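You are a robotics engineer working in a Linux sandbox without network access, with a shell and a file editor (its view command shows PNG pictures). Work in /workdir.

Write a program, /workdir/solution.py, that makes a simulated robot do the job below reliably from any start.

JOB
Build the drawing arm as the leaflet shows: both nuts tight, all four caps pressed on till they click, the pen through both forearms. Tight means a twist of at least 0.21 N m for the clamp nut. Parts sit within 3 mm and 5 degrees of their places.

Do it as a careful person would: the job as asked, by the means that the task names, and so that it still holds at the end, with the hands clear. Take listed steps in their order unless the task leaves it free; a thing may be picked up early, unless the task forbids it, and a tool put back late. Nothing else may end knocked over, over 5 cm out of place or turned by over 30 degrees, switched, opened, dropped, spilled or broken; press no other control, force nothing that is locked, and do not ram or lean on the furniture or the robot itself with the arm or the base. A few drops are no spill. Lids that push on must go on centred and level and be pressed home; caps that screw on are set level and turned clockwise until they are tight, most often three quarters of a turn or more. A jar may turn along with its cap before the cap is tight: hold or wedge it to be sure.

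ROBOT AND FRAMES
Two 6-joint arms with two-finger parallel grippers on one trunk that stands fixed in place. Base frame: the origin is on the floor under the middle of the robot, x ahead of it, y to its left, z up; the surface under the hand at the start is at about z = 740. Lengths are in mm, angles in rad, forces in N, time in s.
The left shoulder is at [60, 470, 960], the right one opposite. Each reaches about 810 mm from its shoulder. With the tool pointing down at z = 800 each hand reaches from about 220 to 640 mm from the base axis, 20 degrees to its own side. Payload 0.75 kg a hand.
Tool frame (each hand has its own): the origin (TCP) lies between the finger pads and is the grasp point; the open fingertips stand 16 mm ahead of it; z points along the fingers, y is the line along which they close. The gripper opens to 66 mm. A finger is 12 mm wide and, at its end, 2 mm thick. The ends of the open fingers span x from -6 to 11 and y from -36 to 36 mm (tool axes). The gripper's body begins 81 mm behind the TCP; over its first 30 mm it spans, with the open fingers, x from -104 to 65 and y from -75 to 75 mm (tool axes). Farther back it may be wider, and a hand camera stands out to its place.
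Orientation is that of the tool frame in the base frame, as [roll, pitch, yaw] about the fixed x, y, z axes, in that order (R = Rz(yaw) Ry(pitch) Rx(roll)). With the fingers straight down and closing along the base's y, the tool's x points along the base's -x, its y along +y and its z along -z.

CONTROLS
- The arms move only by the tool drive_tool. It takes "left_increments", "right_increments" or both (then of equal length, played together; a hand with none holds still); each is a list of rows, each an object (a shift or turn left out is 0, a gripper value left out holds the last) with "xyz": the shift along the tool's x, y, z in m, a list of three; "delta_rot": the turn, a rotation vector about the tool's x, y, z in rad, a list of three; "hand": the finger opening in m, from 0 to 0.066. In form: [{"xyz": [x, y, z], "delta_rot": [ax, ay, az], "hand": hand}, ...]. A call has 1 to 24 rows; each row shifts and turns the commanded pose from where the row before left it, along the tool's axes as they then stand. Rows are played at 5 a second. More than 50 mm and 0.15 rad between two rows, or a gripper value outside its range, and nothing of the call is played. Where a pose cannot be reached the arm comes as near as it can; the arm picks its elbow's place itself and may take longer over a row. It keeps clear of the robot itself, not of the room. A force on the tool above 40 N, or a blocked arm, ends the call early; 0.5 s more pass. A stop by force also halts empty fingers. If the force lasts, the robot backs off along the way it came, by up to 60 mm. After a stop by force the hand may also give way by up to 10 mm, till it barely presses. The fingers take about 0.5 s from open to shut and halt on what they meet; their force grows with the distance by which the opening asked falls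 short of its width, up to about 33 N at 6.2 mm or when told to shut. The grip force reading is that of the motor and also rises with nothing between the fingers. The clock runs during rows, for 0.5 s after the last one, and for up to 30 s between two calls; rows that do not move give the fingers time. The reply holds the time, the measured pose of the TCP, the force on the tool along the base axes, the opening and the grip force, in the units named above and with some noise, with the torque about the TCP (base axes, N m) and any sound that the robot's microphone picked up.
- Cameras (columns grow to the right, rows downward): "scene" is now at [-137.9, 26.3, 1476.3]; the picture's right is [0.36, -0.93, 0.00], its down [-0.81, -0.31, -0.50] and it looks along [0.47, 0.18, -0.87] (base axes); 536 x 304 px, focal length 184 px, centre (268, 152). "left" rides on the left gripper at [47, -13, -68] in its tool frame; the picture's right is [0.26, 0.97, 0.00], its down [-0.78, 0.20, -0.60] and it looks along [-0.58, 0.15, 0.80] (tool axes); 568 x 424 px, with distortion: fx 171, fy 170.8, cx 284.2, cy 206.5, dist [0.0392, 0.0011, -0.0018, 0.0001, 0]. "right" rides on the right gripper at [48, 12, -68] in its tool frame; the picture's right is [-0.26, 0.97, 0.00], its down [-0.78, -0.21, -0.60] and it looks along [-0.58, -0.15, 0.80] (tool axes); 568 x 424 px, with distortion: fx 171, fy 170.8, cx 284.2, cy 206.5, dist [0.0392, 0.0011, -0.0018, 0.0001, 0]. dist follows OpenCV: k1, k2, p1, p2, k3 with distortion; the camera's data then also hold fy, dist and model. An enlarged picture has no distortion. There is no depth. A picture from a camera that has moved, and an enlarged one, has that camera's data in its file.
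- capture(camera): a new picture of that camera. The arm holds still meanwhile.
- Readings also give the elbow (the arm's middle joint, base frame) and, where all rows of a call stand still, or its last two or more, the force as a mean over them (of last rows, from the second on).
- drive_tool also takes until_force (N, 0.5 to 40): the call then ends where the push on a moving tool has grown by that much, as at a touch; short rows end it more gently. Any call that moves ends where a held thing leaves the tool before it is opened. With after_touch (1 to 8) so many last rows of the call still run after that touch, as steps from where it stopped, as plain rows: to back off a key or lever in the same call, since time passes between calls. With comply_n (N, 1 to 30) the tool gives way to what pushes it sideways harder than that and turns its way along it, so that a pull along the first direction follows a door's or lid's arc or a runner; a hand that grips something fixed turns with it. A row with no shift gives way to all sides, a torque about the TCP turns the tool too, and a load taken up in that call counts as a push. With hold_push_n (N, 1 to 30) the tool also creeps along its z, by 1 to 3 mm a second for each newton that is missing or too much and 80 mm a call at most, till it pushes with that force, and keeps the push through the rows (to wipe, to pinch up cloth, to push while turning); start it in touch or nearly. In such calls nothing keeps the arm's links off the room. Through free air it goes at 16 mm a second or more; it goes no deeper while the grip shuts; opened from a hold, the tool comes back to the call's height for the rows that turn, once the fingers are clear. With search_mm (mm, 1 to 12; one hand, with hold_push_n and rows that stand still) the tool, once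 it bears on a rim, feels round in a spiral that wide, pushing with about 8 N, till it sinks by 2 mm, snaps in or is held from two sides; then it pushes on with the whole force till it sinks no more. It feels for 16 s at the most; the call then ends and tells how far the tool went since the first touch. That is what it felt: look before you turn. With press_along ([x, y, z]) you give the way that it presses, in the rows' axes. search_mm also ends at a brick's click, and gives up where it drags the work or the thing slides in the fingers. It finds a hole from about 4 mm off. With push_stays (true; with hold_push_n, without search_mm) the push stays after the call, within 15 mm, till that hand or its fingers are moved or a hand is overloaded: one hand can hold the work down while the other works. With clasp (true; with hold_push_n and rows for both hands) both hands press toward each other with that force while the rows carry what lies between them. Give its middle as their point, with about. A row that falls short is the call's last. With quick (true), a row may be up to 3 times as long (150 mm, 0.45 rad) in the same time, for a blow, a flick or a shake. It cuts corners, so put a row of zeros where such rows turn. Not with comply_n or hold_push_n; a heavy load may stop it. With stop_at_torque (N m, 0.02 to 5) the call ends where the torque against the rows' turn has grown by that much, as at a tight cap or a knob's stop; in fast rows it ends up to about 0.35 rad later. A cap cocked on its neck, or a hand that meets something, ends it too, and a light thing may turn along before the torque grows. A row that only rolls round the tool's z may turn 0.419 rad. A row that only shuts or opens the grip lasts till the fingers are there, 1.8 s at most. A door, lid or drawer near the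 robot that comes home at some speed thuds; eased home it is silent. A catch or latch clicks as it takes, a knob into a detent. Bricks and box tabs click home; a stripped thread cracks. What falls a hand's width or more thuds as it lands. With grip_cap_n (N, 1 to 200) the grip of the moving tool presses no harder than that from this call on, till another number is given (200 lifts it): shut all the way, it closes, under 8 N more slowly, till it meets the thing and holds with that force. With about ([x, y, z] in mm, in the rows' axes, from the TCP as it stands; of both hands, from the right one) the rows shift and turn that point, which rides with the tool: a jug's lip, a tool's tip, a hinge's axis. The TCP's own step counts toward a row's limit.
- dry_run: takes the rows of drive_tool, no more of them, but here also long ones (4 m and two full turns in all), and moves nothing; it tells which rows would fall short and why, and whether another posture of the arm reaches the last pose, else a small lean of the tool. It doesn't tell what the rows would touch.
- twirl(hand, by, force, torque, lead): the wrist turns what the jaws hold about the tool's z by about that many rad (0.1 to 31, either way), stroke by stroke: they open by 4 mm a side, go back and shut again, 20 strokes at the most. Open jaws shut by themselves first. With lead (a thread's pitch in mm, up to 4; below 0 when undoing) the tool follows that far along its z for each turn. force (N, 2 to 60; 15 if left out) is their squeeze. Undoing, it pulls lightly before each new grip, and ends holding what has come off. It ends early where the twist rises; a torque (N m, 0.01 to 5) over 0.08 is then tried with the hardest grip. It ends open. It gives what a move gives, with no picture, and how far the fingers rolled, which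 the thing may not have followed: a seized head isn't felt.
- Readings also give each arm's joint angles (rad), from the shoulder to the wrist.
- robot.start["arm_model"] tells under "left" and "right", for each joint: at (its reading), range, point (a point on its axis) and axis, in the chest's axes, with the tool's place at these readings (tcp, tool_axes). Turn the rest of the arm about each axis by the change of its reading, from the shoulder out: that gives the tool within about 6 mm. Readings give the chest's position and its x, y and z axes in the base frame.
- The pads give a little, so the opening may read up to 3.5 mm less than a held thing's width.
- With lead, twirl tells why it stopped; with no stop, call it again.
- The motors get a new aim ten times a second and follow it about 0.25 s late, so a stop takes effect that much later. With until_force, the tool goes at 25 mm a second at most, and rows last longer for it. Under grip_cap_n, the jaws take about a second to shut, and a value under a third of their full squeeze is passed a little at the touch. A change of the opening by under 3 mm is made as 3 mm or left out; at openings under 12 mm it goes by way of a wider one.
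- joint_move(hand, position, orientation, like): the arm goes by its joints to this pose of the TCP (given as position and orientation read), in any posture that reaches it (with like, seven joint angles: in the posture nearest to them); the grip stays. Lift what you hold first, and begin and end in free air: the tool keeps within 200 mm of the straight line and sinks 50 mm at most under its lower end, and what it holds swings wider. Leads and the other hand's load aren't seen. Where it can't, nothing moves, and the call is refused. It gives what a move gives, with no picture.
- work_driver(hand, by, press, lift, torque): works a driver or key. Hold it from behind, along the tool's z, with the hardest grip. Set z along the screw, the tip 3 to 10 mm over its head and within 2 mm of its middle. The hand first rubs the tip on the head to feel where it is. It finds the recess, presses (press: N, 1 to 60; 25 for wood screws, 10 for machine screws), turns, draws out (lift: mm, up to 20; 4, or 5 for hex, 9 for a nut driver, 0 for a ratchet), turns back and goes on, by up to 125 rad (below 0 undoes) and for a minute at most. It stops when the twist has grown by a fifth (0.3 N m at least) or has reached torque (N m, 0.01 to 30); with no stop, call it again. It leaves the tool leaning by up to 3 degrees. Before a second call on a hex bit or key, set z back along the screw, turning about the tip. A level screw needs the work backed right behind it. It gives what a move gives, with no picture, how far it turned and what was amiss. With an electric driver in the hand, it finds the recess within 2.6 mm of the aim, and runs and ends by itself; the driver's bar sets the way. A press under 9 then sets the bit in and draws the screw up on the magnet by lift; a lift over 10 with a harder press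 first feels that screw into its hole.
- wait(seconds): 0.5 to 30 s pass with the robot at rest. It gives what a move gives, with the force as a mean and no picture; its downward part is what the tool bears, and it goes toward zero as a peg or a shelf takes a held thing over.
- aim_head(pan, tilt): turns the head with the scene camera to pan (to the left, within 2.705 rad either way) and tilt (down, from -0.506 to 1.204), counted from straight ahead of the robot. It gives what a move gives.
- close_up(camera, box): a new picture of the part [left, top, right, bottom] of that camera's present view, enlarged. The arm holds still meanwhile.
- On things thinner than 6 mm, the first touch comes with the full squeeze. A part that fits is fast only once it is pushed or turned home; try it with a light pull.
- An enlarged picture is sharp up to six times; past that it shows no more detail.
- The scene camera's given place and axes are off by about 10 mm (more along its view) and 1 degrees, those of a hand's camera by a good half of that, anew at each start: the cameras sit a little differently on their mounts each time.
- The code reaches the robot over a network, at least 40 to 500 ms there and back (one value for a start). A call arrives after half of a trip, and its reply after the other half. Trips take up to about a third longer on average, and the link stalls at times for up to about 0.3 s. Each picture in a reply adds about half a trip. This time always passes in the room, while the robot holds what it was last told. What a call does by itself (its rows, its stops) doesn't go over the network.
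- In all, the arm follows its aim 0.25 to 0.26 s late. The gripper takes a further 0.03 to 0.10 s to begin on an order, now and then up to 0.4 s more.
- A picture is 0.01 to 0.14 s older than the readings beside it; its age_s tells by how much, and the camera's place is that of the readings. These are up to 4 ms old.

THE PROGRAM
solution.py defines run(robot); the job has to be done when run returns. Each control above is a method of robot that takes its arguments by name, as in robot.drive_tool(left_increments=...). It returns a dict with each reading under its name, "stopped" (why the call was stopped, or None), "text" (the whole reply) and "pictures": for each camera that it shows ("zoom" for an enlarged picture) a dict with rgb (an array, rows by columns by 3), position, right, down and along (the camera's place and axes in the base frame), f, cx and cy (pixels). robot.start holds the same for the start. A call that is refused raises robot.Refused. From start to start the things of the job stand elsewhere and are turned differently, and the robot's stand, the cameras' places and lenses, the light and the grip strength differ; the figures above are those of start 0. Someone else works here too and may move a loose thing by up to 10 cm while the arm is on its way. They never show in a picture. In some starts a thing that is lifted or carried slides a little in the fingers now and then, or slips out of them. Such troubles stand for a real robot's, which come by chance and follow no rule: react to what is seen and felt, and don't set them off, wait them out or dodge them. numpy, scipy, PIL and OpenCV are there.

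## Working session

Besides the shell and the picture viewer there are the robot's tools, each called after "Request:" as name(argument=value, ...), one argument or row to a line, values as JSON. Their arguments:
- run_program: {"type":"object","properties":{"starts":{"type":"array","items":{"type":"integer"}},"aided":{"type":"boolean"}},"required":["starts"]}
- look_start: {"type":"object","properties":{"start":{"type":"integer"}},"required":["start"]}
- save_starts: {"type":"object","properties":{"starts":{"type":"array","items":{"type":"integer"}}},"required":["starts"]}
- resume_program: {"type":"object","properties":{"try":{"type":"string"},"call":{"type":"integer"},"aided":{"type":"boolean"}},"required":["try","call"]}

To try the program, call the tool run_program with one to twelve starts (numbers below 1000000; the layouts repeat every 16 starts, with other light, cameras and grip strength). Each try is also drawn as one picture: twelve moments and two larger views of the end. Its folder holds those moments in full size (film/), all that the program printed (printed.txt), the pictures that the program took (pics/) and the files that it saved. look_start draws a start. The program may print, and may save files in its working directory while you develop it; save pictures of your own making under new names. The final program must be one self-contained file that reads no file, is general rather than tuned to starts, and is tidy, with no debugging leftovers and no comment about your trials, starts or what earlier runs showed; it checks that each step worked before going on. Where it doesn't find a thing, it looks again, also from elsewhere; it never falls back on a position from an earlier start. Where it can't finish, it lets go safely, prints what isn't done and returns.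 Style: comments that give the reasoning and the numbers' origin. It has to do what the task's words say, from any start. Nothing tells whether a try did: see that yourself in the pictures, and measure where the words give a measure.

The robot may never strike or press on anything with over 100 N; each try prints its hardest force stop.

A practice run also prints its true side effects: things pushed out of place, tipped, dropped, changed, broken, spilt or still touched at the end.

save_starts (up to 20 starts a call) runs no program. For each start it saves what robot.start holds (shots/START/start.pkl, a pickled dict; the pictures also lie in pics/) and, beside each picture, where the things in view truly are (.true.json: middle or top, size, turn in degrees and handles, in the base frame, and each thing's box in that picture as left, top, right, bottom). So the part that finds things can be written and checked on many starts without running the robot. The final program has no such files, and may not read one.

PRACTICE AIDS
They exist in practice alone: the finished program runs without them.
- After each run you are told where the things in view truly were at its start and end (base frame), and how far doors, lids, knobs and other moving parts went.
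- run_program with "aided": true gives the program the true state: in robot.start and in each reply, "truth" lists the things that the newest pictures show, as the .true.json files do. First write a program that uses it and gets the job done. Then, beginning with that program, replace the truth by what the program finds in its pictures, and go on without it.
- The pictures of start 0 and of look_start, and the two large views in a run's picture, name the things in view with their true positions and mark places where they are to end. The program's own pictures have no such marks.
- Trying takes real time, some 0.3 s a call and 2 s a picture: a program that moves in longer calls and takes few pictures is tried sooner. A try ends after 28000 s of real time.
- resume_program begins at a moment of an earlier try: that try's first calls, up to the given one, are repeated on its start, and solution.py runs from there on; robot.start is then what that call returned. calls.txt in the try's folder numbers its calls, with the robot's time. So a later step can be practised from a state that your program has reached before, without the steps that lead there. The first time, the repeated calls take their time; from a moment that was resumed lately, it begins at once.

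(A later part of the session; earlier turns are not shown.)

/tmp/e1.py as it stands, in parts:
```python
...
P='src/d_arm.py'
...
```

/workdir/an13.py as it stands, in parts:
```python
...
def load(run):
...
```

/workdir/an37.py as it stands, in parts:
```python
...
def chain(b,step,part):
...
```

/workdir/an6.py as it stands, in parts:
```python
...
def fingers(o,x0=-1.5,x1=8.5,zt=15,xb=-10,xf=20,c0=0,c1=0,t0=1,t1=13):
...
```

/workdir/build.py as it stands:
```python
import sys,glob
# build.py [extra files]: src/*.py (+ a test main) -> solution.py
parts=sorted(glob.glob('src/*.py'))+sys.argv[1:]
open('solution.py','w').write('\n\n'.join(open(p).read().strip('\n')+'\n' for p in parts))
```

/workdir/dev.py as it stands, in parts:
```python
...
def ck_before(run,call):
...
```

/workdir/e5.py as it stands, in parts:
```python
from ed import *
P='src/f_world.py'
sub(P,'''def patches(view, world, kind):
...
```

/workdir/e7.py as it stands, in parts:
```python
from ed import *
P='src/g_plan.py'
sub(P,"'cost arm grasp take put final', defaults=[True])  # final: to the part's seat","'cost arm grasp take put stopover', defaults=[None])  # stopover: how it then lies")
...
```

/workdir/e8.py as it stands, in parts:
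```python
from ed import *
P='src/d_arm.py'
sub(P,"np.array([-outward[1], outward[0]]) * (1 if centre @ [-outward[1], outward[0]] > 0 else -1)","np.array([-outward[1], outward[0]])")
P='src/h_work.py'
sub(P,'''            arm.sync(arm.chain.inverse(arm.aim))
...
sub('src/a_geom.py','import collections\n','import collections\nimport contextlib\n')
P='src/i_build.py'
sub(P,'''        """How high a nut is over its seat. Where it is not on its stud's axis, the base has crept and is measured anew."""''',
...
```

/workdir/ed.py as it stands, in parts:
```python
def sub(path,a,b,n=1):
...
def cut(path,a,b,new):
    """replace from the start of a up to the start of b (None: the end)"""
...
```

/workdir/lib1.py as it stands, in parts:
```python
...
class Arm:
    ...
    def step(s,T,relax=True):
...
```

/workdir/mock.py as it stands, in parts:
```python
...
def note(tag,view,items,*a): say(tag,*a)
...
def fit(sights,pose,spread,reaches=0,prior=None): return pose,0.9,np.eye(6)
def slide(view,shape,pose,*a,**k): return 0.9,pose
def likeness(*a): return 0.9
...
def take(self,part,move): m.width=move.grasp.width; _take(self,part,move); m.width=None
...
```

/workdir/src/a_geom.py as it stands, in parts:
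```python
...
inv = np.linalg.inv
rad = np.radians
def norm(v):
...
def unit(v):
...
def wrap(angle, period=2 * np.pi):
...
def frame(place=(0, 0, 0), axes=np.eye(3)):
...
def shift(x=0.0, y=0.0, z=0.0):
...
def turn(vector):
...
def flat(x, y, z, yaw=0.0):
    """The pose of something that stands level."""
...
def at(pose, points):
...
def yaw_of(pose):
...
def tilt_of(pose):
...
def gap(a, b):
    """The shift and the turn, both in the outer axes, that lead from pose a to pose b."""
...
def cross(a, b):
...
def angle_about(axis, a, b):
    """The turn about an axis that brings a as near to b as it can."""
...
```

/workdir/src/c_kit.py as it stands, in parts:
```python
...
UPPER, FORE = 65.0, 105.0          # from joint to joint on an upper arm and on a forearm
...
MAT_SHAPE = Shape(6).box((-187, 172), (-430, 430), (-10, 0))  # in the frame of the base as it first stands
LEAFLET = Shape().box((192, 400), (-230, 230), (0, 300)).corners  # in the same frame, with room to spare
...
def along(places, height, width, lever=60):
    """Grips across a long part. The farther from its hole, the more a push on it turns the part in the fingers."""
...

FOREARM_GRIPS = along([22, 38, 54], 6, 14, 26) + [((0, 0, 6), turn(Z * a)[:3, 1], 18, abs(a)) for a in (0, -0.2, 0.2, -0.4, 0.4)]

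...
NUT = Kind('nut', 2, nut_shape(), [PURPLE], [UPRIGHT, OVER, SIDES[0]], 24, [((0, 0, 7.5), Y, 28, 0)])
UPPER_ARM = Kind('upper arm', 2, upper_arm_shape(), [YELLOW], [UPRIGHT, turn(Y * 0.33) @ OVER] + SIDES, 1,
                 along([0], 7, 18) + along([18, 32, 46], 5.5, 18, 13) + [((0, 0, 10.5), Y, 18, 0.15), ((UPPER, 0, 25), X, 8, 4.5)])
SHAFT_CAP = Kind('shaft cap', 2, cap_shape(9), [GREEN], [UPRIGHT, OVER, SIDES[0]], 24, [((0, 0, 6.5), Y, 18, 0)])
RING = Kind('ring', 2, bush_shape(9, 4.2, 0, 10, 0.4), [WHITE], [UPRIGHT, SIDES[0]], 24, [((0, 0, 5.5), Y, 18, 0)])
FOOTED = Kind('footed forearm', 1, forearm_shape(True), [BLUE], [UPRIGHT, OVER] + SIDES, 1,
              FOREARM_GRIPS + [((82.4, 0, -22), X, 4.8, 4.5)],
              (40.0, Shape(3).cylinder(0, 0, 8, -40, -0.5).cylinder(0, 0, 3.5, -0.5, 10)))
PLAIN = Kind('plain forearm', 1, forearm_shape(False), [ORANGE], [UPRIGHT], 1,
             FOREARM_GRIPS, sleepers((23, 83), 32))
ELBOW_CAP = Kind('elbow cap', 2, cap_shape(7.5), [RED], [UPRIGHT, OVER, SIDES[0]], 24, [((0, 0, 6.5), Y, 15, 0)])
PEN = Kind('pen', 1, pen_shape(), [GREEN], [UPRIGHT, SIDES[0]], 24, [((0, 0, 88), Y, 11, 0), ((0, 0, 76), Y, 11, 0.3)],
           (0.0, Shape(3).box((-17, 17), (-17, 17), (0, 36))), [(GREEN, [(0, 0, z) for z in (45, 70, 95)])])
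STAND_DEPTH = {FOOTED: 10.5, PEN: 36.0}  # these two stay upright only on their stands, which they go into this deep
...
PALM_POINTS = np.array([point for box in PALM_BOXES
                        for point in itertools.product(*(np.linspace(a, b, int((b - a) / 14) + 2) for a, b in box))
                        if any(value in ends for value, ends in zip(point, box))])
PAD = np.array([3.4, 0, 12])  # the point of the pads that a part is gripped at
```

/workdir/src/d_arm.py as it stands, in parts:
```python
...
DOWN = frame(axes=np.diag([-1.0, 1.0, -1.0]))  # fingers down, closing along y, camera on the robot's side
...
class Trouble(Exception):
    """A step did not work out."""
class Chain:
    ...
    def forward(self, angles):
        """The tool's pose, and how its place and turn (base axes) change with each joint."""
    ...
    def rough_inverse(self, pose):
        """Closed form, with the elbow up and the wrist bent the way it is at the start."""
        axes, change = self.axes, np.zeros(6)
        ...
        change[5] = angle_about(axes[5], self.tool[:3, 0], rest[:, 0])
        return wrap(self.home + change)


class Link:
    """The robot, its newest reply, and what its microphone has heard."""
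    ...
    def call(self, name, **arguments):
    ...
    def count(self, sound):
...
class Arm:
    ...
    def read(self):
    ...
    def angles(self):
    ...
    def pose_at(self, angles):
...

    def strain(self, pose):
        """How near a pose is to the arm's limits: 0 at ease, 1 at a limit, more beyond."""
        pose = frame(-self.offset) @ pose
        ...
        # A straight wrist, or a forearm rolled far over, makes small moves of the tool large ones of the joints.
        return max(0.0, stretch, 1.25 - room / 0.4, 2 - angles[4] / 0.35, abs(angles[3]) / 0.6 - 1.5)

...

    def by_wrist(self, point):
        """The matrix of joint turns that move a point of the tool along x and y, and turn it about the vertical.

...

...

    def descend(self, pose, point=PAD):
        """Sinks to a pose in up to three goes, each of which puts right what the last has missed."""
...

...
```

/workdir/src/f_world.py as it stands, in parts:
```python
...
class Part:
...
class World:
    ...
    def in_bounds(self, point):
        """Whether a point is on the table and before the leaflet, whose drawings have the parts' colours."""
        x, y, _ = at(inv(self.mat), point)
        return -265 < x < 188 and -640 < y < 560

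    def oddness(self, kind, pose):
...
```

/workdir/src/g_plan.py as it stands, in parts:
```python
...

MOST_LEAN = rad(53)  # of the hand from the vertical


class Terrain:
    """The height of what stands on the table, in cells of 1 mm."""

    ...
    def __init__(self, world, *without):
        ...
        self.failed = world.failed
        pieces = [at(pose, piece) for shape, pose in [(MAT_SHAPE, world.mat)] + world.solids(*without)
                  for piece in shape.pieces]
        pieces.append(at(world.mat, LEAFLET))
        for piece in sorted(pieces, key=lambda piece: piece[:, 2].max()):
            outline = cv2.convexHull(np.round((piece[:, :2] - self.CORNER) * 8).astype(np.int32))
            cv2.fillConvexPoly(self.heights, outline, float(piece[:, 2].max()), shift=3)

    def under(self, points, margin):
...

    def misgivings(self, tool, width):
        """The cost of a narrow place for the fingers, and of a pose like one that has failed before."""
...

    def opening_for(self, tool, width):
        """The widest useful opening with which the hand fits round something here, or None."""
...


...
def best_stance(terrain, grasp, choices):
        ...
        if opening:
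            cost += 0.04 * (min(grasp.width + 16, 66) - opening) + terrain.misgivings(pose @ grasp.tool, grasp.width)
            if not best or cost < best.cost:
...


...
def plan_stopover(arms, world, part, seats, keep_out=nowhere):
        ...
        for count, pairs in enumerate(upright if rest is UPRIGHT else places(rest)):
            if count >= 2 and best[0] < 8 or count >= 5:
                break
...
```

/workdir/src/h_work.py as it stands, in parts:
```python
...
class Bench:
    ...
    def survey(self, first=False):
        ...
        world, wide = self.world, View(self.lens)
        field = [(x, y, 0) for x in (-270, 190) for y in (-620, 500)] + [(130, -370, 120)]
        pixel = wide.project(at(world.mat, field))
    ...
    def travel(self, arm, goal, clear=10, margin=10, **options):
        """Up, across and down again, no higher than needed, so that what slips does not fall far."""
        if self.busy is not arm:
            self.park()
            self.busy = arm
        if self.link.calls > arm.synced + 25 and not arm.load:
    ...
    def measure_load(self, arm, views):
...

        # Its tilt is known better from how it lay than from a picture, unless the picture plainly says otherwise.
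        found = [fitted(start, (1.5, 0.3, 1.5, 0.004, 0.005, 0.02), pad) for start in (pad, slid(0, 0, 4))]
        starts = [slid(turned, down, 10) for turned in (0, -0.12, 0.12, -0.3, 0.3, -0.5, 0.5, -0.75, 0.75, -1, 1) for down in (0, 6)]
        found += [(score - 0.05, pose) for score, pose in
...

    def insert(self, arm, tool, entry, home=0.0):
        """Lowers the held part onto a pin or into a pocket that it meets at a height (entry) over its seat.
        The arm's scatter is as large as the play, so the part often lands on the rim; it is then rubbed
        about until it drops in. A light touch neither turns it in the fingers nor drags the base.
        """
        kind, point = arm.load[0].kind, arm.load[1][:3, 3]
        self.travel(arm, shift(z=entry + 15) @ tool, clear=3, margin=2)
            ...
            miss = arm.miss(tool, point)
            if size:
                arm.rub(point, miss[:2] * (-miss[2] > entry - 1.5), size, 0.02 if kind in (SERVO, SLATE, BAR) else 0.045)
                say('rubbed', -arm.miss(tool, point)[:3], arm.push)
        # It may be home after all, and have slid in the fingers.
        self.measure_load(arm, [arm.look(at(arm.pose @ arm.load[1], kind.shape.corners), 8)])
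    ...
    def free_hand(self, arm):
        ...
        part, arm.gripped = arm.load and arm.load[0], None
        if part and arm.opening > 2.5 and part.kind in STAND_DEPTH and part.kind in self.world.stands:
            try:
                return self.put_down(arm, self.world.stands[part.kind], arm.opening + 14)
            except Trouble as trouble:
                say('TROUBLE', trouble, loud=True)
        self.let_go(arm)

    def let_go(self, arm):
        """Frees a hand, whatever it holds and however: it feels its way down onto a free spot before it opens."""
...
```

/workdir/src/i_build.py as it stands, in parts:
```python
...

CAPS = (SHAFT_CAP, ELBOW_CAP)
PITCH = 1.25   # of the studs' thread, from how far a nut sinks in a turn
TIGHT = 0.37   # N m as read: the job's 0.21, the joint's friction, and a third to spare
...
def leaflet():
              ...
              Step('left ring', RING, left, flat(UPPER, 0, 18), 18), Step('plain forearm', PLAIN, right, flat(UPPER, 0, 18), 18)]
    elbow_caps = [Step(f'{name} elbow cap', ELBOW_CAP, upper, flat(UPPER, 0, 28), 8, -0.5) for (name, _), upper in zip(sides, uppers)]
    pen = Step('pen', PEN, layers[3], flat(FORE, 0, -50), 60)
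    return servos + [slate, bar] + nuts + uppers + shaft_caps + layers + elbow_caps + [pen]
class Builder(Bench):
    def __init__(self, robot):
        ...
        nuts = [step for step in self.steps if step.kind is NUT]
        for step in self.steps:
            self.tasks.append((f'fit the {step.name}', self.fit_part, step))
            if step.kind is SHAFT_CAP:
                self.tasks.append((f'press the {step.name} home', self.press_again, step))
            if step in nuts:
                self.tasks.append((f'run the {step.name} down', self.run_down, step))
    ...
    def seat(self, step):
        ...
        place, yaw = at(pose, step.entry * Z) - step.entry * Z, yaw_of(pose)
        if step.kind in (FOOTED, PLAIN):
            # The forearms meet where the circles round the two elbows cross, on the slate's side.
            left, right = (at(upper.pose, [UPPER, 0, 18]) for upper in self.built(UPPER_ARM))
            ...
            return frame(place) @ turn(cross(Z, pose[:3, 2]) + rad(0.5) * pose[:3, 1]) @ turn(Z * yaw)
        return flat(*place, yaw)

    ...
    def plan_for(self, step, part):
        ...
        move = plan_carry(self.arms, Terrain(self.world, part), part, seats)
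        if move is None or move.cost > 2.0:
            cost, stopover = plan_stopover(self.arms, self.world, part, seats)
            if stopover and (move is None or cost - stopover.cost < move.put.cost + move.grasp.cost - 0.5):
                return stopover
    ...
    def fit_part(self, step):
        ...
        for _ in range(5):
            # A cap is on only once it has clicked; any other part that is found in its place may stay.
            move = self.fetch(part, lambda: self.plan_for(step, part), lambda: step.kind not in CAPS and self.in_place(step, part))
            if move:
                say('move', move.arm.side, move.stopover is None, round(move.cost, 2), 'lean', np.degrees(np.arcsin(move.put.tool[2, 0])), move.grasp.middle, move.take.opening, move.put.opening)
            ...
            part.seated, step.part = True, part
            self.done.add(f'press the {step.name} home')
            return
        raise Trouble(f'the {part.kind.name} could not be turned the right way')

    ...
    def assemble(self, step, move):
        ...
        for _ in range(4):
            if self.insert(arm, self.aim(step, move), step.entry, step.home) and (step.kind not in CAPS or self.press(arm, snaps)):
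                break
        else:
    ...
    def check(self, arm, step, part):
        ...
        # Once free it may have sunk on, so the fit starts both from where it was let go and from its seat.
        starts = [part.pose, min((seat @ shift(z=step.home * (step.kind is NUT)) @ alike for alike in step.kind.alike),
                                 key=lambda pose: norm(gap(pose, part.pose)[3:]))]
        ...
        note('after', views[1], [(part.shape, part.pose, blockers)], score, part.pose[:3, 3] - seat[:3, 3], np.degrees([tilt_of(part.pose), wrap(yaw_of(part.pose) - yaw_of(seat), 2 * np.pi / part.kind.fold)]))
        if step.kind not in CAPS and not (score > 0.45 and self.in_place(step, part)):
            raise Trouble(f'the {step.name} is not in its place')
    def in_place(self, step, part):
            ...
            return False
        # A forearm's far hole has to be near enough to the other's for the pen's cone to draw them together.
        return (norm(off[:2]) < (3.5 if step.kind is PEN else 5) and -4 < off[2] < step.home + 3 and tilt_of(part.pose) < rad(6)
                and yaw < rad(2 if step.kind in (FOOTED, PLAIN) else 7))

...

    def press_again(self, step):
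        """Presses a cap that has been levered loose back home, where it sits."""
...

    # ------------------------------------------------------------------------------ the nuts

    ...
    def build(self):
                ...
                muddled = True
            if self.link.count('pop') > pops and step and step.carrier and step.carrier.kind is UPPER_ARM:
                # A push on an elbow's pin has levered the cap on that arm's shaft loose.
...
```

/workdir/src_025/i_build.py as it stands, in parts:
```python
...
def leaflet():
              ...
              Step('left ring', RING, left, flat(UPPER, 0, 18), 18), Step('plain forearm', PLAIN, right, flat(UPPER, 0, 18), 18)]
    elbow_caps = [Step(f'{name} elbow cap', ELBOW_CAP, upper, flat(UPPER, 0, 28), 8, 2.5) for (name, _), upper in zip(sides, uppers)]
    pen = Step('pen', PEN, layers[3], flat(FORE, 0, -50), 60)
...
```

```bash
cd /workdir && rm -rf src_026 && cp -r src src_026 && cat > e9.py <<'E'
from ed import *
D,G,H,I,F,C='src/d_arm.py','src/g_plan.py','src/h_work.py','src/i_build.py','src/f_world.py','src/c_kit.py'
# ---- arm
sub(D,'''"""Closed form, with the elbow up and the wrist bent the way it is at the start."""''',
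 '''"""Closed form, with the elbow up. The wrist bends down, as at the start, unless that rolls the forearm right over."""''')
sub(D,'''        return wrap(self.home + change)
''','''        angles = wrap(self.home + change)
        return angles if abs(angles[3]) < 1.85 else wrap(angles * [1, 1, 1, 1, -1, 1] + [0, 0, 0, np.pi, 0, np.pi])
''')
sub(D,'''    def strain(self, pose):
        """How near a pose is to the arm's limits: 0 at ease, 1 at a limit, more beyond."""''','''    def strain(self, pose, bend=1):
        """How near a pose is to the arm's limits: 0 at ease, 1 at a limit, more beyond. bend: -1 with the wrist bent up."""''')
sub(D,"2 - angles[4] / 0.35","2 - bend * angles[4] / 0.35")
cut(D,"    def by_wrist(self, point):","    def descend(self",'''    def by_wrist(self, point, axes=np.eye(3)):
        """The matrix of joint turns that move a point of the tool along two axes, and turn it about the third.

        Fine moves are the wrist's: turning the shoulder or the elbow back takes a centimetre of friction first.
        """
        pose, jacobian = self.chain.forward(self.angles)
        lever = axes.T @ (jacobian[:3, 3:] + np.cross(jacobian[3:, 3:].T, pose[:3, :3] @ point).T)
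        spin = axes[:, 2] @ jacobian[3:, 3:]
        return np.vstack([np.zeros((3, 3)), np.linalg.pinv(np.vstack([lever[:2], 100 * spin]), 0.05) * [1, 1, 100]])

    def creep(self, changes):
        """A nudge that takes up the friction of the wrist's joints where they turn back."""
        before, self.sense = self.sense, np.where(np.abs(changes[-1]) > 1e-3, np.sign(changes[-1]), self.sense)
        self.nudge(changes + (self.sense - before) * self.FRICTION * [0, 0, 0, 1, 1, 1], rest=1)

    def sink(self, depth, point=PAD, aside=np.zeros(4), step=2.0):
        """Goes on straight down after a drop_in, while the wrist makes up for a miss."""
        pose = self.pose
        changes = np.array(self.line(pose, shift(z=-depth) @ pose, step)) - self.angles_for(pose)
        self.creep(changes + np.outer(np.linspace(0, 1, len(changes) + 1)[1:], self.by_wrist(point) @ aside[[0, 1, 3]]))

    def point_at(self, pose):
        """Swings the hand about the wrist until its pads are in line with those of a pose."""
        for _ in range(4):
            miss = self.miss(pose, PAD)[:3] @ pose[:3, :3]
            say('pointing', miss)
            if norm(miss[:2]) < 0.9:
                break
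            self.creep(np.outer([0.5, 1], self.by_wrist(PAD, pose[:3, :3]) @ [*0.8 * miss[:2], 0]))

''')
# ---- planning
sub(G,'''        pieces = [at(pose, piece) for shape, pose in [(MAT_SHAPE, world.mat)] + world.solids(*without)
                  for piece in shape.pieces]
        pieces.append(at(world.mat, LEAFLET))
''','''        pieces = [at(pose, piece) for shape, pose in [(MAT_SHAPE, world.mat)] + world.solids(*without)
                  for piece in shape.pieces]
        pieces.append(at(world.mat, LEAFLET))
        for part in world.loose():
            if part.kind in STAND_DEPTH and part not in without and tilt_of(part.pose) < 0.2:  # a touch tips it off its stand
                pieces += [(at(part.pose, piece)[:, None] + 6 * np.array([X, Y, -X, -Y])).reshape(-1, 3) for piece in part.shape.pieces]
''')
cut(G,"    def misgivings(self","    def opening_for",'''    def misgivings(self, tool, width, opening):
        """The cost of a narrow place for the fingers, and of a pose like one that has failed before."""
        narrow = [self.room(at(tool, finger_points(round(gap_))), margin) < 0 for gap_, margin in ((width, 5), (opening, 5), (width, 3))]
        return 0.3 * sum(narrow) + sum(norm(gap(tool, other) / [25, 25, 25, 0.4, 0.4, 0.4]) < 1 for other in self.failed)

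'''.replace('gap_','span'))
sub(G,"terrain.misgivings(pose @ grasp.tool, grasp.width)","terrain.misgivings(pose @ grasp.tool, grasp.width, opening)")
sub(G,"if count >= 2 and best[0] < 8 or count >= 5:","if count >= 2 and best[0] < 4 or count >= 5 and best[0] < 8 or count >= 8:")
open(G,'a').write('''

def plan_pinch(arms, world, upper):
    """An arm and a nearly level pose of its hand, with one finger under an upper arm's end and the other over the cap there.

    The hand dips just enough for its body to clear the mat. The lower finger then meets the end's near rim and the
    upper one the dome's far side, and the line between the two is square to the pads.
    """
    stack = [part for part in world.parts if norm((part.pose[:3, 3] - at(upper.pose, UPPER * X))[:2]) < 8 and part.seated]
    whole, beneath, choices = Terrain(world), Terrain(world, upper, *stack), []
    for heading, dip, side in itertools.product(rad(np.arange(-60, 61, 15)), rad(np.arange(15, 32, 4)), (1, -1)):
        outward, _, up = (turn(Z * heading) @ turn(-Y * dip))[:3, :3].T
        rim = UPPER * X + 9 * turn(Z * heading)[:3, 0]
        middle = rim + up * (up @ (UPPER * X + STACK * Z - rim) / 2 + 0.5)  # an upper arm lifts more freely than it sinks
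        tool = upper.pose @ frame(middle, np.array([cross(outward, side * up), side * up, -outward]).T) @ frame(-PAD) @ shift(z=8)
        ready = tool @ shift(z=-STAND_OFF)
        room = min(min(terrain.room(at(pose, PALM_POINTS), 10), terrain.room(at(pose, finger_points(66)), 4))
                   for terrain, pose in ((beneath, tool), (whole, ready)))
        if room > 8 and not near_trunk(shift(x=-15) @ ready):
            for arm in arms:
                strain = max(arm.strain(pose, -1) for pose in (tool, ready, shift(z=PINCH_HEIGHT - ready[2, 3]) @ ready))
                choices.append((strain + 2 * dip + 0.5 * abs(heading) + whole.misgivings(ready, 66, 66) + 9 * (strain > 1), arm, tool))
    if not choices or min(choices, key=score_of)[0] > 9:
        raise Trouble('no hand gets round the elbow')
    return min(choices, key=score_of)[1:]
''')
sub(G,'''MOST_LEAN = rad(53)  # of the hand from the vertical
''','''MOST_LEAN = rad(53)   # of the hand from the vertical
STACK = 43.5          # an upper arm, the two layers on its pin and a cap that is not yet home
STAND_OFF = 32.0      # how far back from a pinch the level hand comes down
PINCH_HEIGHT = 950.0  # where the wrist changes from bent down to bent up
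''')
# ---- world
sub(F,'''        """Whether a point is on the table and before the leaflet, whose drawings have the parts' colours."""
        x, y, _ = at(inv(self.mat), point)
        return -265 < x < 188 and -640 < y < 560
''','''        """Whether a point is on the table, and before or beside the leaflet, whose drawings have the parts' colours."""
        x, y, _ = at(inv(self.mat), point)
        return -265 < x < (188 if abs(y) < 270 else 260) and -640 < y < 560
''')
sub(H,"for x in (-270, 190) for y in (-620, 500)","for x in (-270, 260) for y in (-620, 500)")
# ---- kit
sub(C,"FOREARM_GRIPS = along([22, 38, 54], 6, 14, 26) + [((0, 0, 6), turn(Z * a)[:3, 1], 18, abs(a)) for a in (0, -0.2, 0.2, -0.4, 0.4)]",
 "FOREARM_GRIPS = along([22, 38, 54], 6, 14, 18) + [((0, 0, 7), turn(Z * a)[:3, 1], 18, abs(a)) for a in (0, -0.2, 0.2, -0.4, 0.4)]")
# ---- handling
sub(H,'''        if self.busy is not arm:
            self.park()
''','''        if arm.strain(goal) > 1.6 or goal[2, 2] > -0.4:
            raise Trouble(f'the {arm.side} hand cannot get there')
        if self.busy is not arm:
            self.park()
''')
sub(H,'''        # Its tilt is known better from how it lay than from a picture, unless the picture plainly says otherwise.
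        found = [fitted(start, (1.5, 0.3, 1.5, 0.004, 0.005, 0.02), pad) for start in (pad, slid(0, 0, 4))]
''','''        # A short part's tilt is known better from how it lay than from a picture, unless the picture plainly says otherwise.
        tilt = 0.04 if part.kind in (UPPER_ARM, FOOTED, PLAIN) else 0.005
        found = [fitted(start, (1.5, 0.3, 1.5, 0.004, tilt, 0.02), pad) for start in (pad, slid(0, 0, 4))]
''')
sub(H,'''    def insert(self, arm, tool, entry, home=0.0):''','''    def insert(self, arm, tool, entry, home=0.0, most=np.inf):''')
sub(H,'''        about until it drops in. A light touch neither turns it in the fingers nor drags the base.
''','''        about until it drops in. A light touch neither turns it in the fingers nor drags the base.
        most: the push (N) to ease off to before rubbing.
''')
sub(H,'''            if size:
                arm.rub(''','''            if size:
                if arm.push - np.median(arm.idle_pushes) > most + 1:
                    arm.nudge([arm.winding(most + np.median(arm.idle_pushes) - arm.push, point)])
                arm.rub(''')
sub(H,'''        if part and arm.opening > 2.5 and part.kind in STAND_DEPTH and part.kind in self.world.stands:
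            try:
                return self.put_down(arm, self.world.stands[part.kind], arm.opening + 14)
            except Trouble as trouble:
                say('TROUBLE', trouble, loud=True)
        self.let_go(arm)
''','''        if part and arm.opening > 2.5 and part.kind in STAND_DEPTH and part.kind in self.world.stands:
            stands = [self.world.stands[part.kind] @ alike for alike in part.kind.alike]
            cost, stand = min(((stance_cost(arm, stand @ inv(arm.load[1])), stand) for stand in stands), key=score_of)
            with contextlib.suppress(Trouble):
                if cost < np.inf:
                    return self.put_down(arm, stand, arm.opening + 14)
        self.let_go(arm)
''')
# ---- building
sub(I,"flat(UPPER, 0, 28), 8, -0.5)","flat(UPPER, 0, 28), 8, 2.5)")
sub(I,'''            if step.kind is SHAFT_CAP:
                self.tasks.append((f'press the {step.name} home', self.press_again, step))
''','''            if step.kind in CAPS:
                self.tasks.append((f'press the {step.name} home', self.press_again if step.kind is SHAFT_CAP else self.pinch, step))
''')
sub(I,'''        for step in self.steps:
            self.tasks.append((f'fit the''','''        for step in self.steps:
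            if step.kind is PEN:
                self.tasks += [(f'line up the {other.name}', self.line_up, other) for other in self.steps if other.kind in FOREARMS]
            self.tasks.append((f'fit the''')
sub(I,"CAPS = (SHAFT_CAP, ELBOW_CAP)\n","CAPS, FOREARMS = (SHAFT_CAP, ELBOW_CAP), (FOOTED, PLAIN)\n")
cut(I,"        if step.kind in (FOOTED, PLAIN):\n            # The forearms meet","        return flat(*place, yaw)",'''        if step.kind in (*FOREARMS, PEN):
            # The forearms meet where the circles round the two elbows cross, on the slate's side.
            left, right = (at(upper.pose, [UPPER, 0, 18]) for upper in self.built(UPPER_ARM))
            meeting = (left + right) / 2 + cross(Z, unit(left - right)) * math.sqrt(FORE ** 2 - norm(left - right) ** 2 / 4)
            if step.kind is PEN:  # its cone swings each forearm to that point
                return flat(*meeting[:2], place[2])
            yaw = angle_about(Z, X, meeting - place)
        if step.carrier and step.carrier.kind is UPPER_ARM:
            # An upper arm droops by a degree or two on its shaft, and its pin leans with it. A push leans it further,
            # which jams a part that leans less than the pin and frees one that leans more.
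            return frame(place) @ turn(cross(Z, pose[:3, 2]) + rad(1.5) * pose[:3, 1]) @ turn(Z * yaw)
''')
sub(I,"pen = Step('pen', PEN, layers[3], flat(FORE, 0, -50), 60)","pen = Step('pen', PEN, None, flat(0, 0, 16), 60)")
sub(I,"rad(2 if step.kind in (FOOTED, PLAIN) else 7)","rad(7)")
sub(I,"        # A forearm's far hole has to be near enough to the other's for the pen's cone to draw them together.\n","")
sub(I,'''        if move is None or move.cost > 2.0:
            cost, stopover = plan_stopover(self.arms, self.world, part, seats)
''','''        if move is None or move.cost > 2.2:
            cost, stopover = plan_stopover(self.arms, self.world, part, seats)
''')
sub(I,'''            # A cap is on only once it has clicked; any other part that is found in its place may stay.
            move = self.fetch(part, lambda: self.plan_for(step, part), lambda: step.kind not in CAPS and self.in_place(step, part))
''','''            # A part that is found in its place may stay, but a shaft cap is pressed on in the same grip.
            move = self.fetch(part, lambda: self.plan_for(step, part), lambda: step.kind is not SHAFT_CAP and self.in_place(step, part))
''')
sub(I,'''            self.done.add(f'press the {step.name} home')
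            return
''','''            return
''')
sub(I,'''            if self.insert(arm, self.aim(step, move), step.entry, step.home) and (step.kind not in CAPS or self.press(arm, snaps)):
''','''            on_pin = step.carrier and step.carrier.kind is UPPER_ARM  # 7 N there lever the shaft cap off
            if (self.insert(arm, self.aim(step, move), step.entry, step.home, 2 if on_pin else np.inf)
                    and (step.kind is not SHAFT_CAP or self.press(arm, snaps))):
''')
sub(I,"if step.kind not in CAPS and not (score > 0.45","if step.kind is not SHAFT_CAP and not (score > 0.45")
sub(I,"seat @ shift(z=step.home * (step.kind is NUT)) @ alike","seat @ shift(z=step.home * (step.kind is not SHAFT_CAP)) @ alike")
cut(I,"    def press_again(self","    # ------------------------------------------------------------------------------ the nuts",'''    def all_clicked(self):
        """Whether every cap that is on has clicked: one snaps as it goes home, and pops as it comes loose."""
        return self.link.count('snap') - self.link.count('pop') >= len(self.built(SHAFT_CAP) + self.built(ELBOW_CAP))

    def press_again(self, step):
        """Presses a shaft cap that has been levered loose back home, where it sits."""
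        if self.all_clicked():
            return
        part, snaps = step.part, self.link.count('snap')
        self.unseat(step)
        # It is held high up, so that the fingertips do not come down on the upper arm.
        move = self.fetch(part, lambda: plan_move(self.arms, Terrain(self.world, part), part.kind, *[[shift(z=3) @ part.pose]] * 2), lift=0)
        say('loose cap at', part.pose[:3, 3] - self.seat(step)[:3, 3])
        on_shaft = self.in_place(step, part)
        clicked = on_shaft and self.press(move.arm, snaps)
        self.release(move.arm, move.put.opening, 30)
        part.pose = shift(z=-3) @ part.pose
        suspects = [other for name, _, other in self.undone() if name.startswith('press') and other.part]
        if not (clicked or on_shaft and suspects):
            raise Trouble(f'the {step.name} does not click')
        part.seated, step.part = True, part
        self.done.add(f'fit the {step.name}')

    def pinch(self, step):
        """Presses an elbow cap home between the fingers. A push from above would lever the upper arm off its shaft."""
        if self.all_clicked():
            return
        self.park()
        arm, tool = plan_pinch(self.arms, self.world, step.carrier.part)
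        ready, bias, snaps = tool @ shift(z=-STAND_OFF), arm.bias, self.link.count('snap')
        high = shift(z=PINCH_HEIGHT - ready[2, 3]) @ ready
        say('pinch', arm.side, tool[:3, 3], np.degrees(arm.angles_for(tool)).tolist(), tool[:3, 2] * 10)
        arm.sync(arm.angles_for(high))
        try:
            arm.glide(shift(z=20) @ ready, opening=66, grip_cap_n=200)
            arm.settle(ready, 2)
            tool = self.sight_elbow(arm, step) @ tool
            arm.glide(tool, step=5, rest=2)
            for _ in range(2):
                arm.point_at(tool)
                arm.grip(0, rows=7)
                say('pinched', arm.opening, arm.miss(tool, PAD)[:3], self.link.count('snap') - snaps)
                note('pinch', arm.look(at(tool, PAD)[None], 40), [])
                arm.grip(66)
                if self.link.count('snap') > snaps:
                    return
            self.world.failed.append(ready)
            raise Trouble(f'the {step.name} does not click')
        finally:
            arm.glide(ready, step=6, opening=66, wait=3)
            say('backed', arm.miss(ready, PAD)[:3])
            arm.glide(high)
            arm.bias = bias
            arm.sync(self.park_angles(arm))

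    def sight_elbow(self, arm, step):
        """The shift by which the camera finds an elbow away from where it was expected in this unusual posture."""
        upper, cap = step.carrier.part, step.part
        view = arm.look(np.vstack([at(part.pose, part.shape.corners) for part in (upper, cap)]), 8)
        pivot = frame(at(upper.pose, [UPPER, 0, STACK / 2]))
        sights = [(view, other.part.shape, inv(pivot) @ other.part.pose, self.world.blockers(other.part.middle, other.part))
                  for other in self.steps if step.carrier in (other, other.carrier) and other.part]
        starts = [slide(view, shape, pivot @ offset, 8, blockers, level=False)[1] @ inv(offset) for _, shape, offset, blockers in sights]
        pose, share, _ = max((fit(sights, start, (3, 3, 3, 0.004, 0.004, 0.004), (12, 8, 4, 3), pivot) for start in starts), key=lambda found: found[1])
        score = likeness(view, cap.kind, refine([view], cap.kind, pose @ inv(pivot) @ cap.pose, (), 2), ())
        note('elbow', view, [(shape, pose @ offset, blockers) for _, shape, offset, blockers in sights], share, score, gap(pivot, pose))
        if score < 0.55:
            self.unseat(step)
        if share < 0.35 or not step.part:
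            raise Trouble(f'the {step.name} is not where it was')
        return frame(pose[:3, 3] - pivot[:3, 3])

    def line_up(self, step):
        """Swings a forearm that has crept round its pin back, until its far hole is within reach of the pen's cone."""
        part = step.part
        for _ in range(4):
            arm, tool = self.vantage(Part(RING, part.pose @ shift(x=60)))
            points = at(part.pose, part.shape.edges[::7, :3])
            self.travel(arm, self.viewpoint(arm, tool, 50, points), opening=66, rest=2)
            view = arm.look(points, 35)
            self.fit_base([view], part.middle)
            blockers = self.world.blockers(part.middle, part)
            slid = sorted((slide(view, part.shape, part.pose @ turn(Z * yaw), 2, blockers) for yaw in np.arange(-20, 21) * 0.03), key=score_of)
            poses = [refine([view], part.kind, pose, blockers) for pose in [part.pose] + [pose for _, pose in slid[-2:]]]
            score, part.pose = max(((likeness(view, part.kind, pose, blockers), pose) for pose in poses), key=score_of)
            askew = wrap(yaw_of(self.seat(step)) - yaw_of(part.pose))
            note('forearm', view, [(part.shape, part.pose, blockers)], score, np.degrees(askew), part.pose[:3, 3] - self.seat(step)[:3, 3])
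            if score > 0.5 and abs(askew) < rad(1.9):
                return
            move = score > 0.5 and plan_move(self.arms, Terrain(self.world, part), part.kind, [part.pose], [part.pose @ turn(Z * askew)])
            if not move:
                break
            self.take(part, move)
            move.arm.glide(move.put.pose @ inv(move.arm.load[1]), step=3, rest=2)
            self.release(move.arm, move.put.opening, 30)
        raise Trouble(f'the {step.name} is askew')

''')
cut(I,"            if self.link.count('pop') > pops and step","\0",'') if False else None
s=open(I).read(); i=s.index("            if self.link.count('pop') > pops and step")
open(I,'w').write(s[:i]+'''            if self.link.count('pop') > pops and step and step.kind is not SHAFT_CAP:
                # A push has levered a shaft cap loose: on the side that was worked on, if that tells.
                sides = [step.carrier.name.split()[0]] if step.carrier else ['left', 'right']
                self.done -= {f'press the {side} shaft cap home' for side in sides}
''')
E
python3 e9.py && cat mock.py | head -150
```

```text
# control flow + planning only: the beliefs are the truth, nothing touches
import sys,glob,os,time
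os.makedirs('/tmp/mock',exist_ok=True); here='/workdir/'
for f in sorted(glob.glob(here+'src/*.py')): exec(compile(open(f).read(),f,'exec'))
os.chdir('/tmp/mock'); exec(open(here+'t/dbg.py').read()); LIMIT[0]=5000
def note(tag,view,items,*a): say(tag,*a)
def checkpoint(*a): pass
def fit(sights,pose,spread,reaches=0,prior=None): return pose,0.9,np.eye(6)
def slide(view,shape,pose,*a,**k): return 0.9,pose
def likeness(*a): return 0.9
def patches(*a): return []
def find_parts(view,world): return world.loose()
def stitch(p): return p[0]
Bench.survey=lambda s:s.park()
b=restore(None,sys.argv[1] if os.path.isabs(sys.argv[1]) else here+sys.argv[1])
class Mock:
    Refused=ValueError
    def __init__(s): s.aim={a.side:a.aim.copy() for a in b.arms}; s.r=dict(b.link.reply); s.width=None; s.start=b.start0
    def reply(s,**k):
        for side,p in s.aim.items():
            s.r[side+'_position']=p[:3,3].copy(); s.r[side+'_orientation']=Rotation.from_matrix(p[:3,:3]).as_euler('xyz')
        return {**s.r,'stopped':None,'text':'','heard':None,**k}
    def drive_tool(s,**k):
        side='left' if 'left_increments' in k else 'right'; assert len(k[side+'_increments'])<=24; out={}
        arm=b.arms[side=='right']
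        for row in k[side+'_increments']:
            xyz,rot=np.array(row.get('xyz',[0,0,0])),np.array(row.get('delta_rot',[0,0,0]))
            assert norm(xyz)<=.05 and (norm(rot)<=.15 or norm(rot[:2])+norm(xyz)==0 and norm(rot)<=.419),row
            s.aim[side]=s.aim[side]@untwist(np.r_[xyz*1000,rot])
            if 'hand' in row: s.r[side+'_opening']=row['hand']*1000 or (s.width or 28)-1.2
        if 'stop_at_torque' in k:
            step=b.undone()[0][2]
            if step.part.pose[2,3]-b.seat(step)[2,3]<1.2: out['stopped']='torque'; s.aim[side]=s.aim[side]@turn(-rot*len(k[side+'_increments'])*(.9 if k['stop_at_torque']>.11 else 0))
        if any(f.f_code.co_name=='press' for f,_ in traceback.walk_stack(None)): out['heard']='snap'
        return s.reply(**out)
    def joint_move(s,hand,position,orientation,like):
        s.aim[hand]=frame(position,Rotation.from_euler('xyz',orientation).as_matrix()); return s.reply()
    def close_up(s,camera,box):
        pose=b.eye if camera=='scene' else s.aim[camera]@b.arms[camera=='right'].given_mount
        return s.reply(pictures={'zoom':dict(rgb=np.zeros((42,56,3),np.uint8),f=30,cx=28,cy=21,position=pose[:3,3],right=pose[:3,0],down=pose[:3,1],along=pose[:3,2])})
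m=b.link.robot=Mock()
Arm.SAG=Arm.FRICTION=np.zeros(6); Arm.push=property(lambda s:2.3); Arm.torque=property(lambda s:0.4)
_take=Bench.take
def take(self,part,move): m.width=move.grasp.width; _take(self,part,move); m.width=None
Bench.take=take
def identify(view,world,kind,*a): return 0.0,np.eye(4)
if len(sys.argv)>2: exec(sys.argv[2])
t0=time.time(); b.build(); b.park()
print('next',[t[0] for t in b.undone()][:1],CALLS[0],round(time.time()-t0))
print(''.join(l[:95]+'\n' for l in open('log.txt').read().split('\n') if ' move ' in l or 'TASK' in l and 'fit' in l).replace('\n',' | ').replace('TASK fit the','\n'))
```

```bash
cd /workdir && awk '$1>=808 && $1<=850' runs/026_start24/log.txt | grep -v -E "^[0-9]+ (base|CHECK|settled)" | cut -c1-100 | head -50; grep HEARD runs/026_start*/log.txt | awk '{$1="";print}' | sort | uniq -c; awk '$1>=870 && $1<=881' runs/026_start19/log.txt | cut -c1-100
```

```text
811 HEARD pop
812 grip 13.80 miss [-0.1 -0.8 -1.1 -0.5 0.7 -0.7] [0.0 1.1 -0.2 0.2 -0.1 -0.2]
813 move right False 1.60 lean -48.54 [0.0 0.0 6.5] 31 31
816 load elbow cap 0.93 [0.3 0.1 -2.3 0.0 -0.0 -1.1] 0.93
816 room 0.20 7.77 -0.31
825 inspect elbow cap 0.88 [1.0 1.4 0.9 -0.0 0.1 129.5]
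830 grip 14.00 miss [0.7 0.7 0.7 0.5 -0.1 -0.0] [0.0 -0.2 -0.7 0.0 -0.0 -0.0]
831 move right True 1.02 lean 23.54 [0.0 0.0 6.5] 31 31
834 load elbow cap 0.95 [-0.3 0.1 -0.2 0.0 0.0 0.2] 0.95
834 carrier 0.94 [-0.1 -0.1 0.0 0.1 -0.2 1.0] 0.98
834 room 0.47 43.99 0.87
838 sunk [0.7 -0.6 11.2] lag 0.00 push 0.47
839 sunk [0.4 -0.2 5.7] lag 0.00 push -0.19
840 sunk [0.2 -0.5 1.7] lag 0.00 push 0.33
841 sunk [0.3 0.1 0.7] lag 2.17 push 0.92
842 press 1 [392.8 49.7 841.0] 7.77 0
843 HEARD pop
843 press 2 [390.7 49.5 836.6] 6.92 0
844 press 3 [389.9 49.0 835.3] 12.15 0
845 press 4 [389.3 48.7 833.6] 15.23 0
846 press 5 [388.5 48.4 832.2] 17.64 0
847 press 6 [388.0 48.1 831.4] 20.97 0
848 press 7 [387.3 47.6 830.3] 23.23 0
849 press 8 [386.4 47.2 829.0] 26.21 0
850 press 9 [385.5 46.0 828.3] 25.94 0
     16  HEARD pop
     32  HEARD snap
      1  HEARD thud
870 sunk [-0.5 2.0 2.0] lag 1.58 push 3.09
871 sunk [-0.6 2.3 0.5] lag 0.00 push 2.64
872 press 1 [377.0 65.7 834.9] 7.81 0
873 press 2 [373.5 59.6 815.3] 3.04 0
874 press 3 [371.3 55.8 806.5] 1.65 0
875 press 4 [368.9 53.5 799.5] 2.26 0
876 press 5 [365.3 49.9 791.8] 1.98 0
877 press 6 [363.3 47.9 785.3] 2.54 0
878 HEARD pop
878 press 7 [360.9 44.6 778.3] 2.72 0
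879 press 8 [359.8 43.4 775.6] 9.76 0
880 press 9 [359.9 43.2 775.6] 12.27 0
881 TROUBLE fit the left elbow cap: the left elbow cap does not go on
```

```bash
cd /workdir && awk '$1>=780 && $1<=812' runs/026_start24/log.txt | grep -v -E "^[0-9]+ (base|CHECK)" | cut -c1-120; cat > an40.py <<'E'
from dev import *
b=ck_before('026_start24',805); R=pickle.load(open('runs/026_start24/rec.pkl','rb')); w=b.world
print(w.base[:3,3],[(p.kind.name,p.pose[:3,3].round(),np.degrees(tilt_of(p.pose)).round()) for p in w.loose()])
for r in R:
    if 795<=r[0]<=816:
        a=b.arms[r[1]=='right']; P=a.pose_at(r[3]); hand=at(P,np.vstack([PALM_POINTS,finger_points(31)]))
        d=sorted((round(np.linalg.norm(hand[:,None]-at(p.pose,p.shape.edges[::3,:3])[None],axis=2).min()),p.kind.name) for p in w.parts if p.seated)[:2]
        print(r[0],r[1],P[:3,3].round(),P[:3,2].round(2),P[:3,0].round(2),d,r[4])
E
python3 an40.py
```

```text
780 sunk [0.3 -0.8 7.2] lag 0.00 push 0.70
781 sunk [0.5 -0.8 3.9] lag 0.00 push -0.20
782 sunk [0.2 -0.3 -0.3] lag 0.00 push 0.64
785 carrier 0.85 [-0.4 -0.3 -0.2 -0.4 -0.3 -0.1] 0.89
785 after 0.90 [0.1 0.2 0.7] [3.8 -0.7]
785 TASK fit the left elbow cap
787 inspect elbow cap 0.87 [-0.2 2.2 13.4 179.9 0.1 0.2]
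791 settled 2 [-0.2 0.4 -0.1] push 0.73 bias [-0.2 4.2 -3.3 -1.1 -1.6 0.3]
794 grip 14.00 miss [0.1 -0.3 0.0 -0.5 -0.3 -0.2] [0.8 -0.1 -0.4 0.4 0.2 0.2]
795 move right False 1.47 lean -33.54 [0.0 0.0 6.5] 31 31
799 load elbow cap 0.86 [-1.5 0.1 0.1 -0.0 0.0 0.0] 0.86
799 room 0.53 16.34 3.10
800 settled 1 [1.2 0.7 2.0] push -0.52 bias [-0.5 6.8 -0.9 0.0 -2.4 -1.2]
807 inspect elbow cap 0.92 [-11.5 3.8 0.3 1.5 -0.0 -179.5]
809 settled 1 [-0.3 0.1 1.2] push -1.20 bias [0.1 12.9 -8.4 -2.6 4.0 -0.3]
811 HEARD pop
812 grip 13.80 miss [-0.1 -0.8 -1.1 -0.5 0.7 -0.7] [0.0 1.1 -0.2 0.2 -0.1 -0.2]
[395.82 -19.71 749.96] [('elbow cap', array([ 350., -402.,  750.]), np.float64(0.0)), ('elbow cap', array([ 404., -558.,  740.]), np.float64(0.0)), ('pen', array([ 568., -470.,  750.]), np.float64(1.0))]
795 right [ 351. -412.  776.] [-0.    0.71 -0.71] [0.   0.71 0.71] [(293, 'upper arm'), (294, 'ring')] [4.8, -1.6, -5.7]
798 right [ 373. -151.  787.] [-0.56 -0.01 -0.83] [ 0.83 -0.   -0.56] [(15, 'plain forearm'), (15, 'ring')] [-7.2, -6.0, 1.6]
800 right [ 374. -151.  776.] [-0.56 -0.   -0.83] [ 0.83 -0.   -0.56] [(11, 'plain forearm'), (14, 'ring')] [-5.5, -3.0, 2.4]
801 right [ 375. -150.  772.] [-0.56 -0.   -0.83] [ 0.83  0.   -0.56] [(10, 'plain forearm'), (12, 'nut')] [-2.7, -1.7, 6.0]
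802 right [ 375. -150.  772.] [-0.56  0.   -0.83] [ 0.83  0.   -0.56] [(10, 'plain forearm'), (11, 'nut')] [-6.6, -5.5, 7.4]
803 right [ 376. -150.  771.] [-0.55  0.   -0.83] [ 0.83  0.   -0.55] [(10, 'nut'), (10, 'plain forearm')] [-8.1, -6.5, 8.0]
804 right [ 376. -151.  793.] [-0.56 -0.   -0.83] [ 0.83 -0.   -0.56] [(16, 'plain forearm'), (17, 'ring')] [9.4, 6.8, -3.8]
806 right [ 363. -150.  805.] [ 0.64 -0.   -0.77] [-0.77  0.   -0.64] [(31, 'upper arm'), (32, 'ring')] [0.5, 0.4, 3.1]
808 right [ 380. -147.  790.] [-0.49 -0.01 -0.87] [-0.87 -0.    0.49] [(12, 'plain forearm'), (12, 'ring')] [0.3, 0.6, 2.7]
809 right [ 381. -146.  782.] [-0.49 -0.01 -0.87] [-0.87 -0.01  0.49] [(10, 'ring'), (11, 'plain forearm')] [-8.2, -5.9, 2.8]
810 right [ 383. -145.  777.] [-0.48 -0.   -0.88] [-0.88 -0.02  0.48] [(8, 'plain forearm'), (10, 'ring')] [-4.4, -4.0, 8.5]
811 right [ 380. -147.  766.] [-0.5  -0.01 -0.87] [-0.87  0.01  0.5 ] [(7, 'plain forearm'), (8, 'nut')] [-7.4, -7.2, 6.6]
812 right [ 380. -146.  765.] [-0.5  -0.   -0.87] [-0.87  0.01  0.5 ] [(7, 'plain forearm'), (7, 'ring')] [-5.8, -5.8, 7.5]
813 right [ 379. -147.  778.] [-0.5  -0.   -0.87] [-0.87  0.02  0.5 ] [(8, 'plain forearm'), (11, 'upper arm')] [6.5, 4.9, -4.5]
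815 right [ 315. -153.  786.] [-0.64  0.37 -0.68] [ 0.58 -0.34 -0.74] [(22, 'plain forearm'), (22, 'upper arm')] [-3.7, -2.6, 3.9]
```

```bash
cd /workdir && cat > an40.py <<'E'
from dev import *
b=ck_before('026_start24',805); R=pickle.load(open('runs/026_start24/rec.pkl','rb')); w=b.world
for r in R:
    if r[0] in(798,800,801,803,809,810,811,812):
        a=b.arms[r[1]=='right']; P=a.pose_at(r[3]); out=[]
        for p in w.parts:
            if p.seated:
                loc=at(inv(P),at(p.pose,p.shape.edges[:,:3])); hand=np.vstack([PALM_POINTS,finger_points(31)])
                d=np.linalg.norm(hand[:,None]-loc[None],axis=2).min(0); 
                if d.min()<17: out.append((p.kind.name,round(d.min()),loc[d.argmin()].round().tolist()))
        print(r[0],r[4][2],r[5],out)
E
python3 an40.py; cat > t/hand.py <<'E'
def run(robot):
    link=Link(robot); L,R=Arm(link,'left'),Arm(link,'right')
    R.sync(R.angles_for(shift(280,-500,1030)@DOWN))
    link.call('aim_head',pan=0,tilt=0.6); lens=link.call('capture',camera='scene')['pictures']['scene']; out=[]
    for op in (20,66):
      for yaw,lean in ((0,-0.6),(np.pi/2,-0.6),(np.pi,-0.6),(-np.pi/2,-0.6)):
        pose=shift(300,120,1060)@turn(Y*lean)@turn(Z*yaw)@DOWN
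        try: L.sync(L.angles_for(pose))
        except Trouble as t: print(t); continue
        L.grip(op)
        box=zoom_box(lens,at(inv(camera_pose(lens)),at(L.read(),[[0,0,-60]])),110)
        p=link.call('close_up',camera='scene',box=box)['pictures']['zoom']; out.append((op,L.read(),p))
    import pickle; pickle.dump(out,open('hand.pkl','wb'))
E
python3 build.py t/dbg.py t/hand.py
```

```text
798 1.6 [0.03, -0.06, -0.04] [('upper arm', 17, [-10.0, -51.0, -49.0]), ('plain forearm', 15, [-8.0, -47.0, -43.0]), ('ring', 15, [-0.0, -46.0, -35.0])]
800 2.4 [-0.04, 0.16, 0.03] [('upper arm', 15, [-3.0, -46.0, -35.0]), ('plain forearm', 11, [-13.0, -46.0, -53.0]), ('shaft cap', 14, [27.0, -92.0, -76.0]), ('nut', 14, [38.0, -77.0, -76.0]), ('ring', 14, [-9.0, -46.0, -42.0])]
801 6.0 [-0.2, 0.21, 0.07] [('upper arm', 15, [-6.0, -46.0, -37.0]), ('plain forearm', 10, [-16.0, -46.0, -55.0]), ('shaft cap', 13, [25.0, -92.0, -79.0]), ('nut', 11, [36.0, -76.0, -79.0]), ('ring', 13, [-12.0, -46.0, -45.0])]
803 8.0 [-0.09, 0.23, 0.03] [('upper arm', 14, [-8.0, -45.0, -37.0]), ('plain forearm', 10, [-17.0, -45.0, -56.0]), ('shaft cap', 12, [23.0, -91.0, -79.0]), ('nut', 10, [35.0, -68.0, -79.0]), ('ring', 12, [-12.0, -45.0, -45.0])]
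809 2.8 [0.02, 0.03, 0.02] [('upper arm', 11, [15.0, 46.0, -50.0]), ('plain forearm', 11, [8.0, 42.0, -47.0]), ('ring', 10, [6.0, 41.0, -36.0])]
810 8.5 [0.25, -0.06, 0.15] [('upper arm', 10, [18.0, 45.0, -53.0]), ('plain forearm', 8, [12.0, 41.0, -49.0]), ('shaft cap', 15, [-30.0, 85.0, -69.0]), ('ring', 10, [10.0, 40.0, -38.0])]
811 6.6 [0.07, 0.04, 0.06] [('upper arm', 11, [25.0, 47.0, -64.0]), ('plain forearm', 7, [22.0, 42.0, -58.0]), ('shaft cap', 9, [-23.0, 88.0, -81.0]), ('nut', 8, [-33.0, 67.0, -79.0]), ('servo', 16, [-24.0, 94.0, -77.0]), ('ring', 8, [13.0, 42.0, -51.0])]
812 7.5 [0.05, -0.04, 0.02] [('upper arm', 11, [6.0, 41.0, -35.0]), ('plain forearm', 7, [22.0, 41.0, -58.0]), ('shaft cap', 9, [-22.0, 87.0, -81.0]), ('nut', 8, [-33.0, 66.0, -79.0]), ('servo', 15, [-23.0, 93.0, -76.0]), ('ring', 7, [12.0, 42.0, -51.0])]
```

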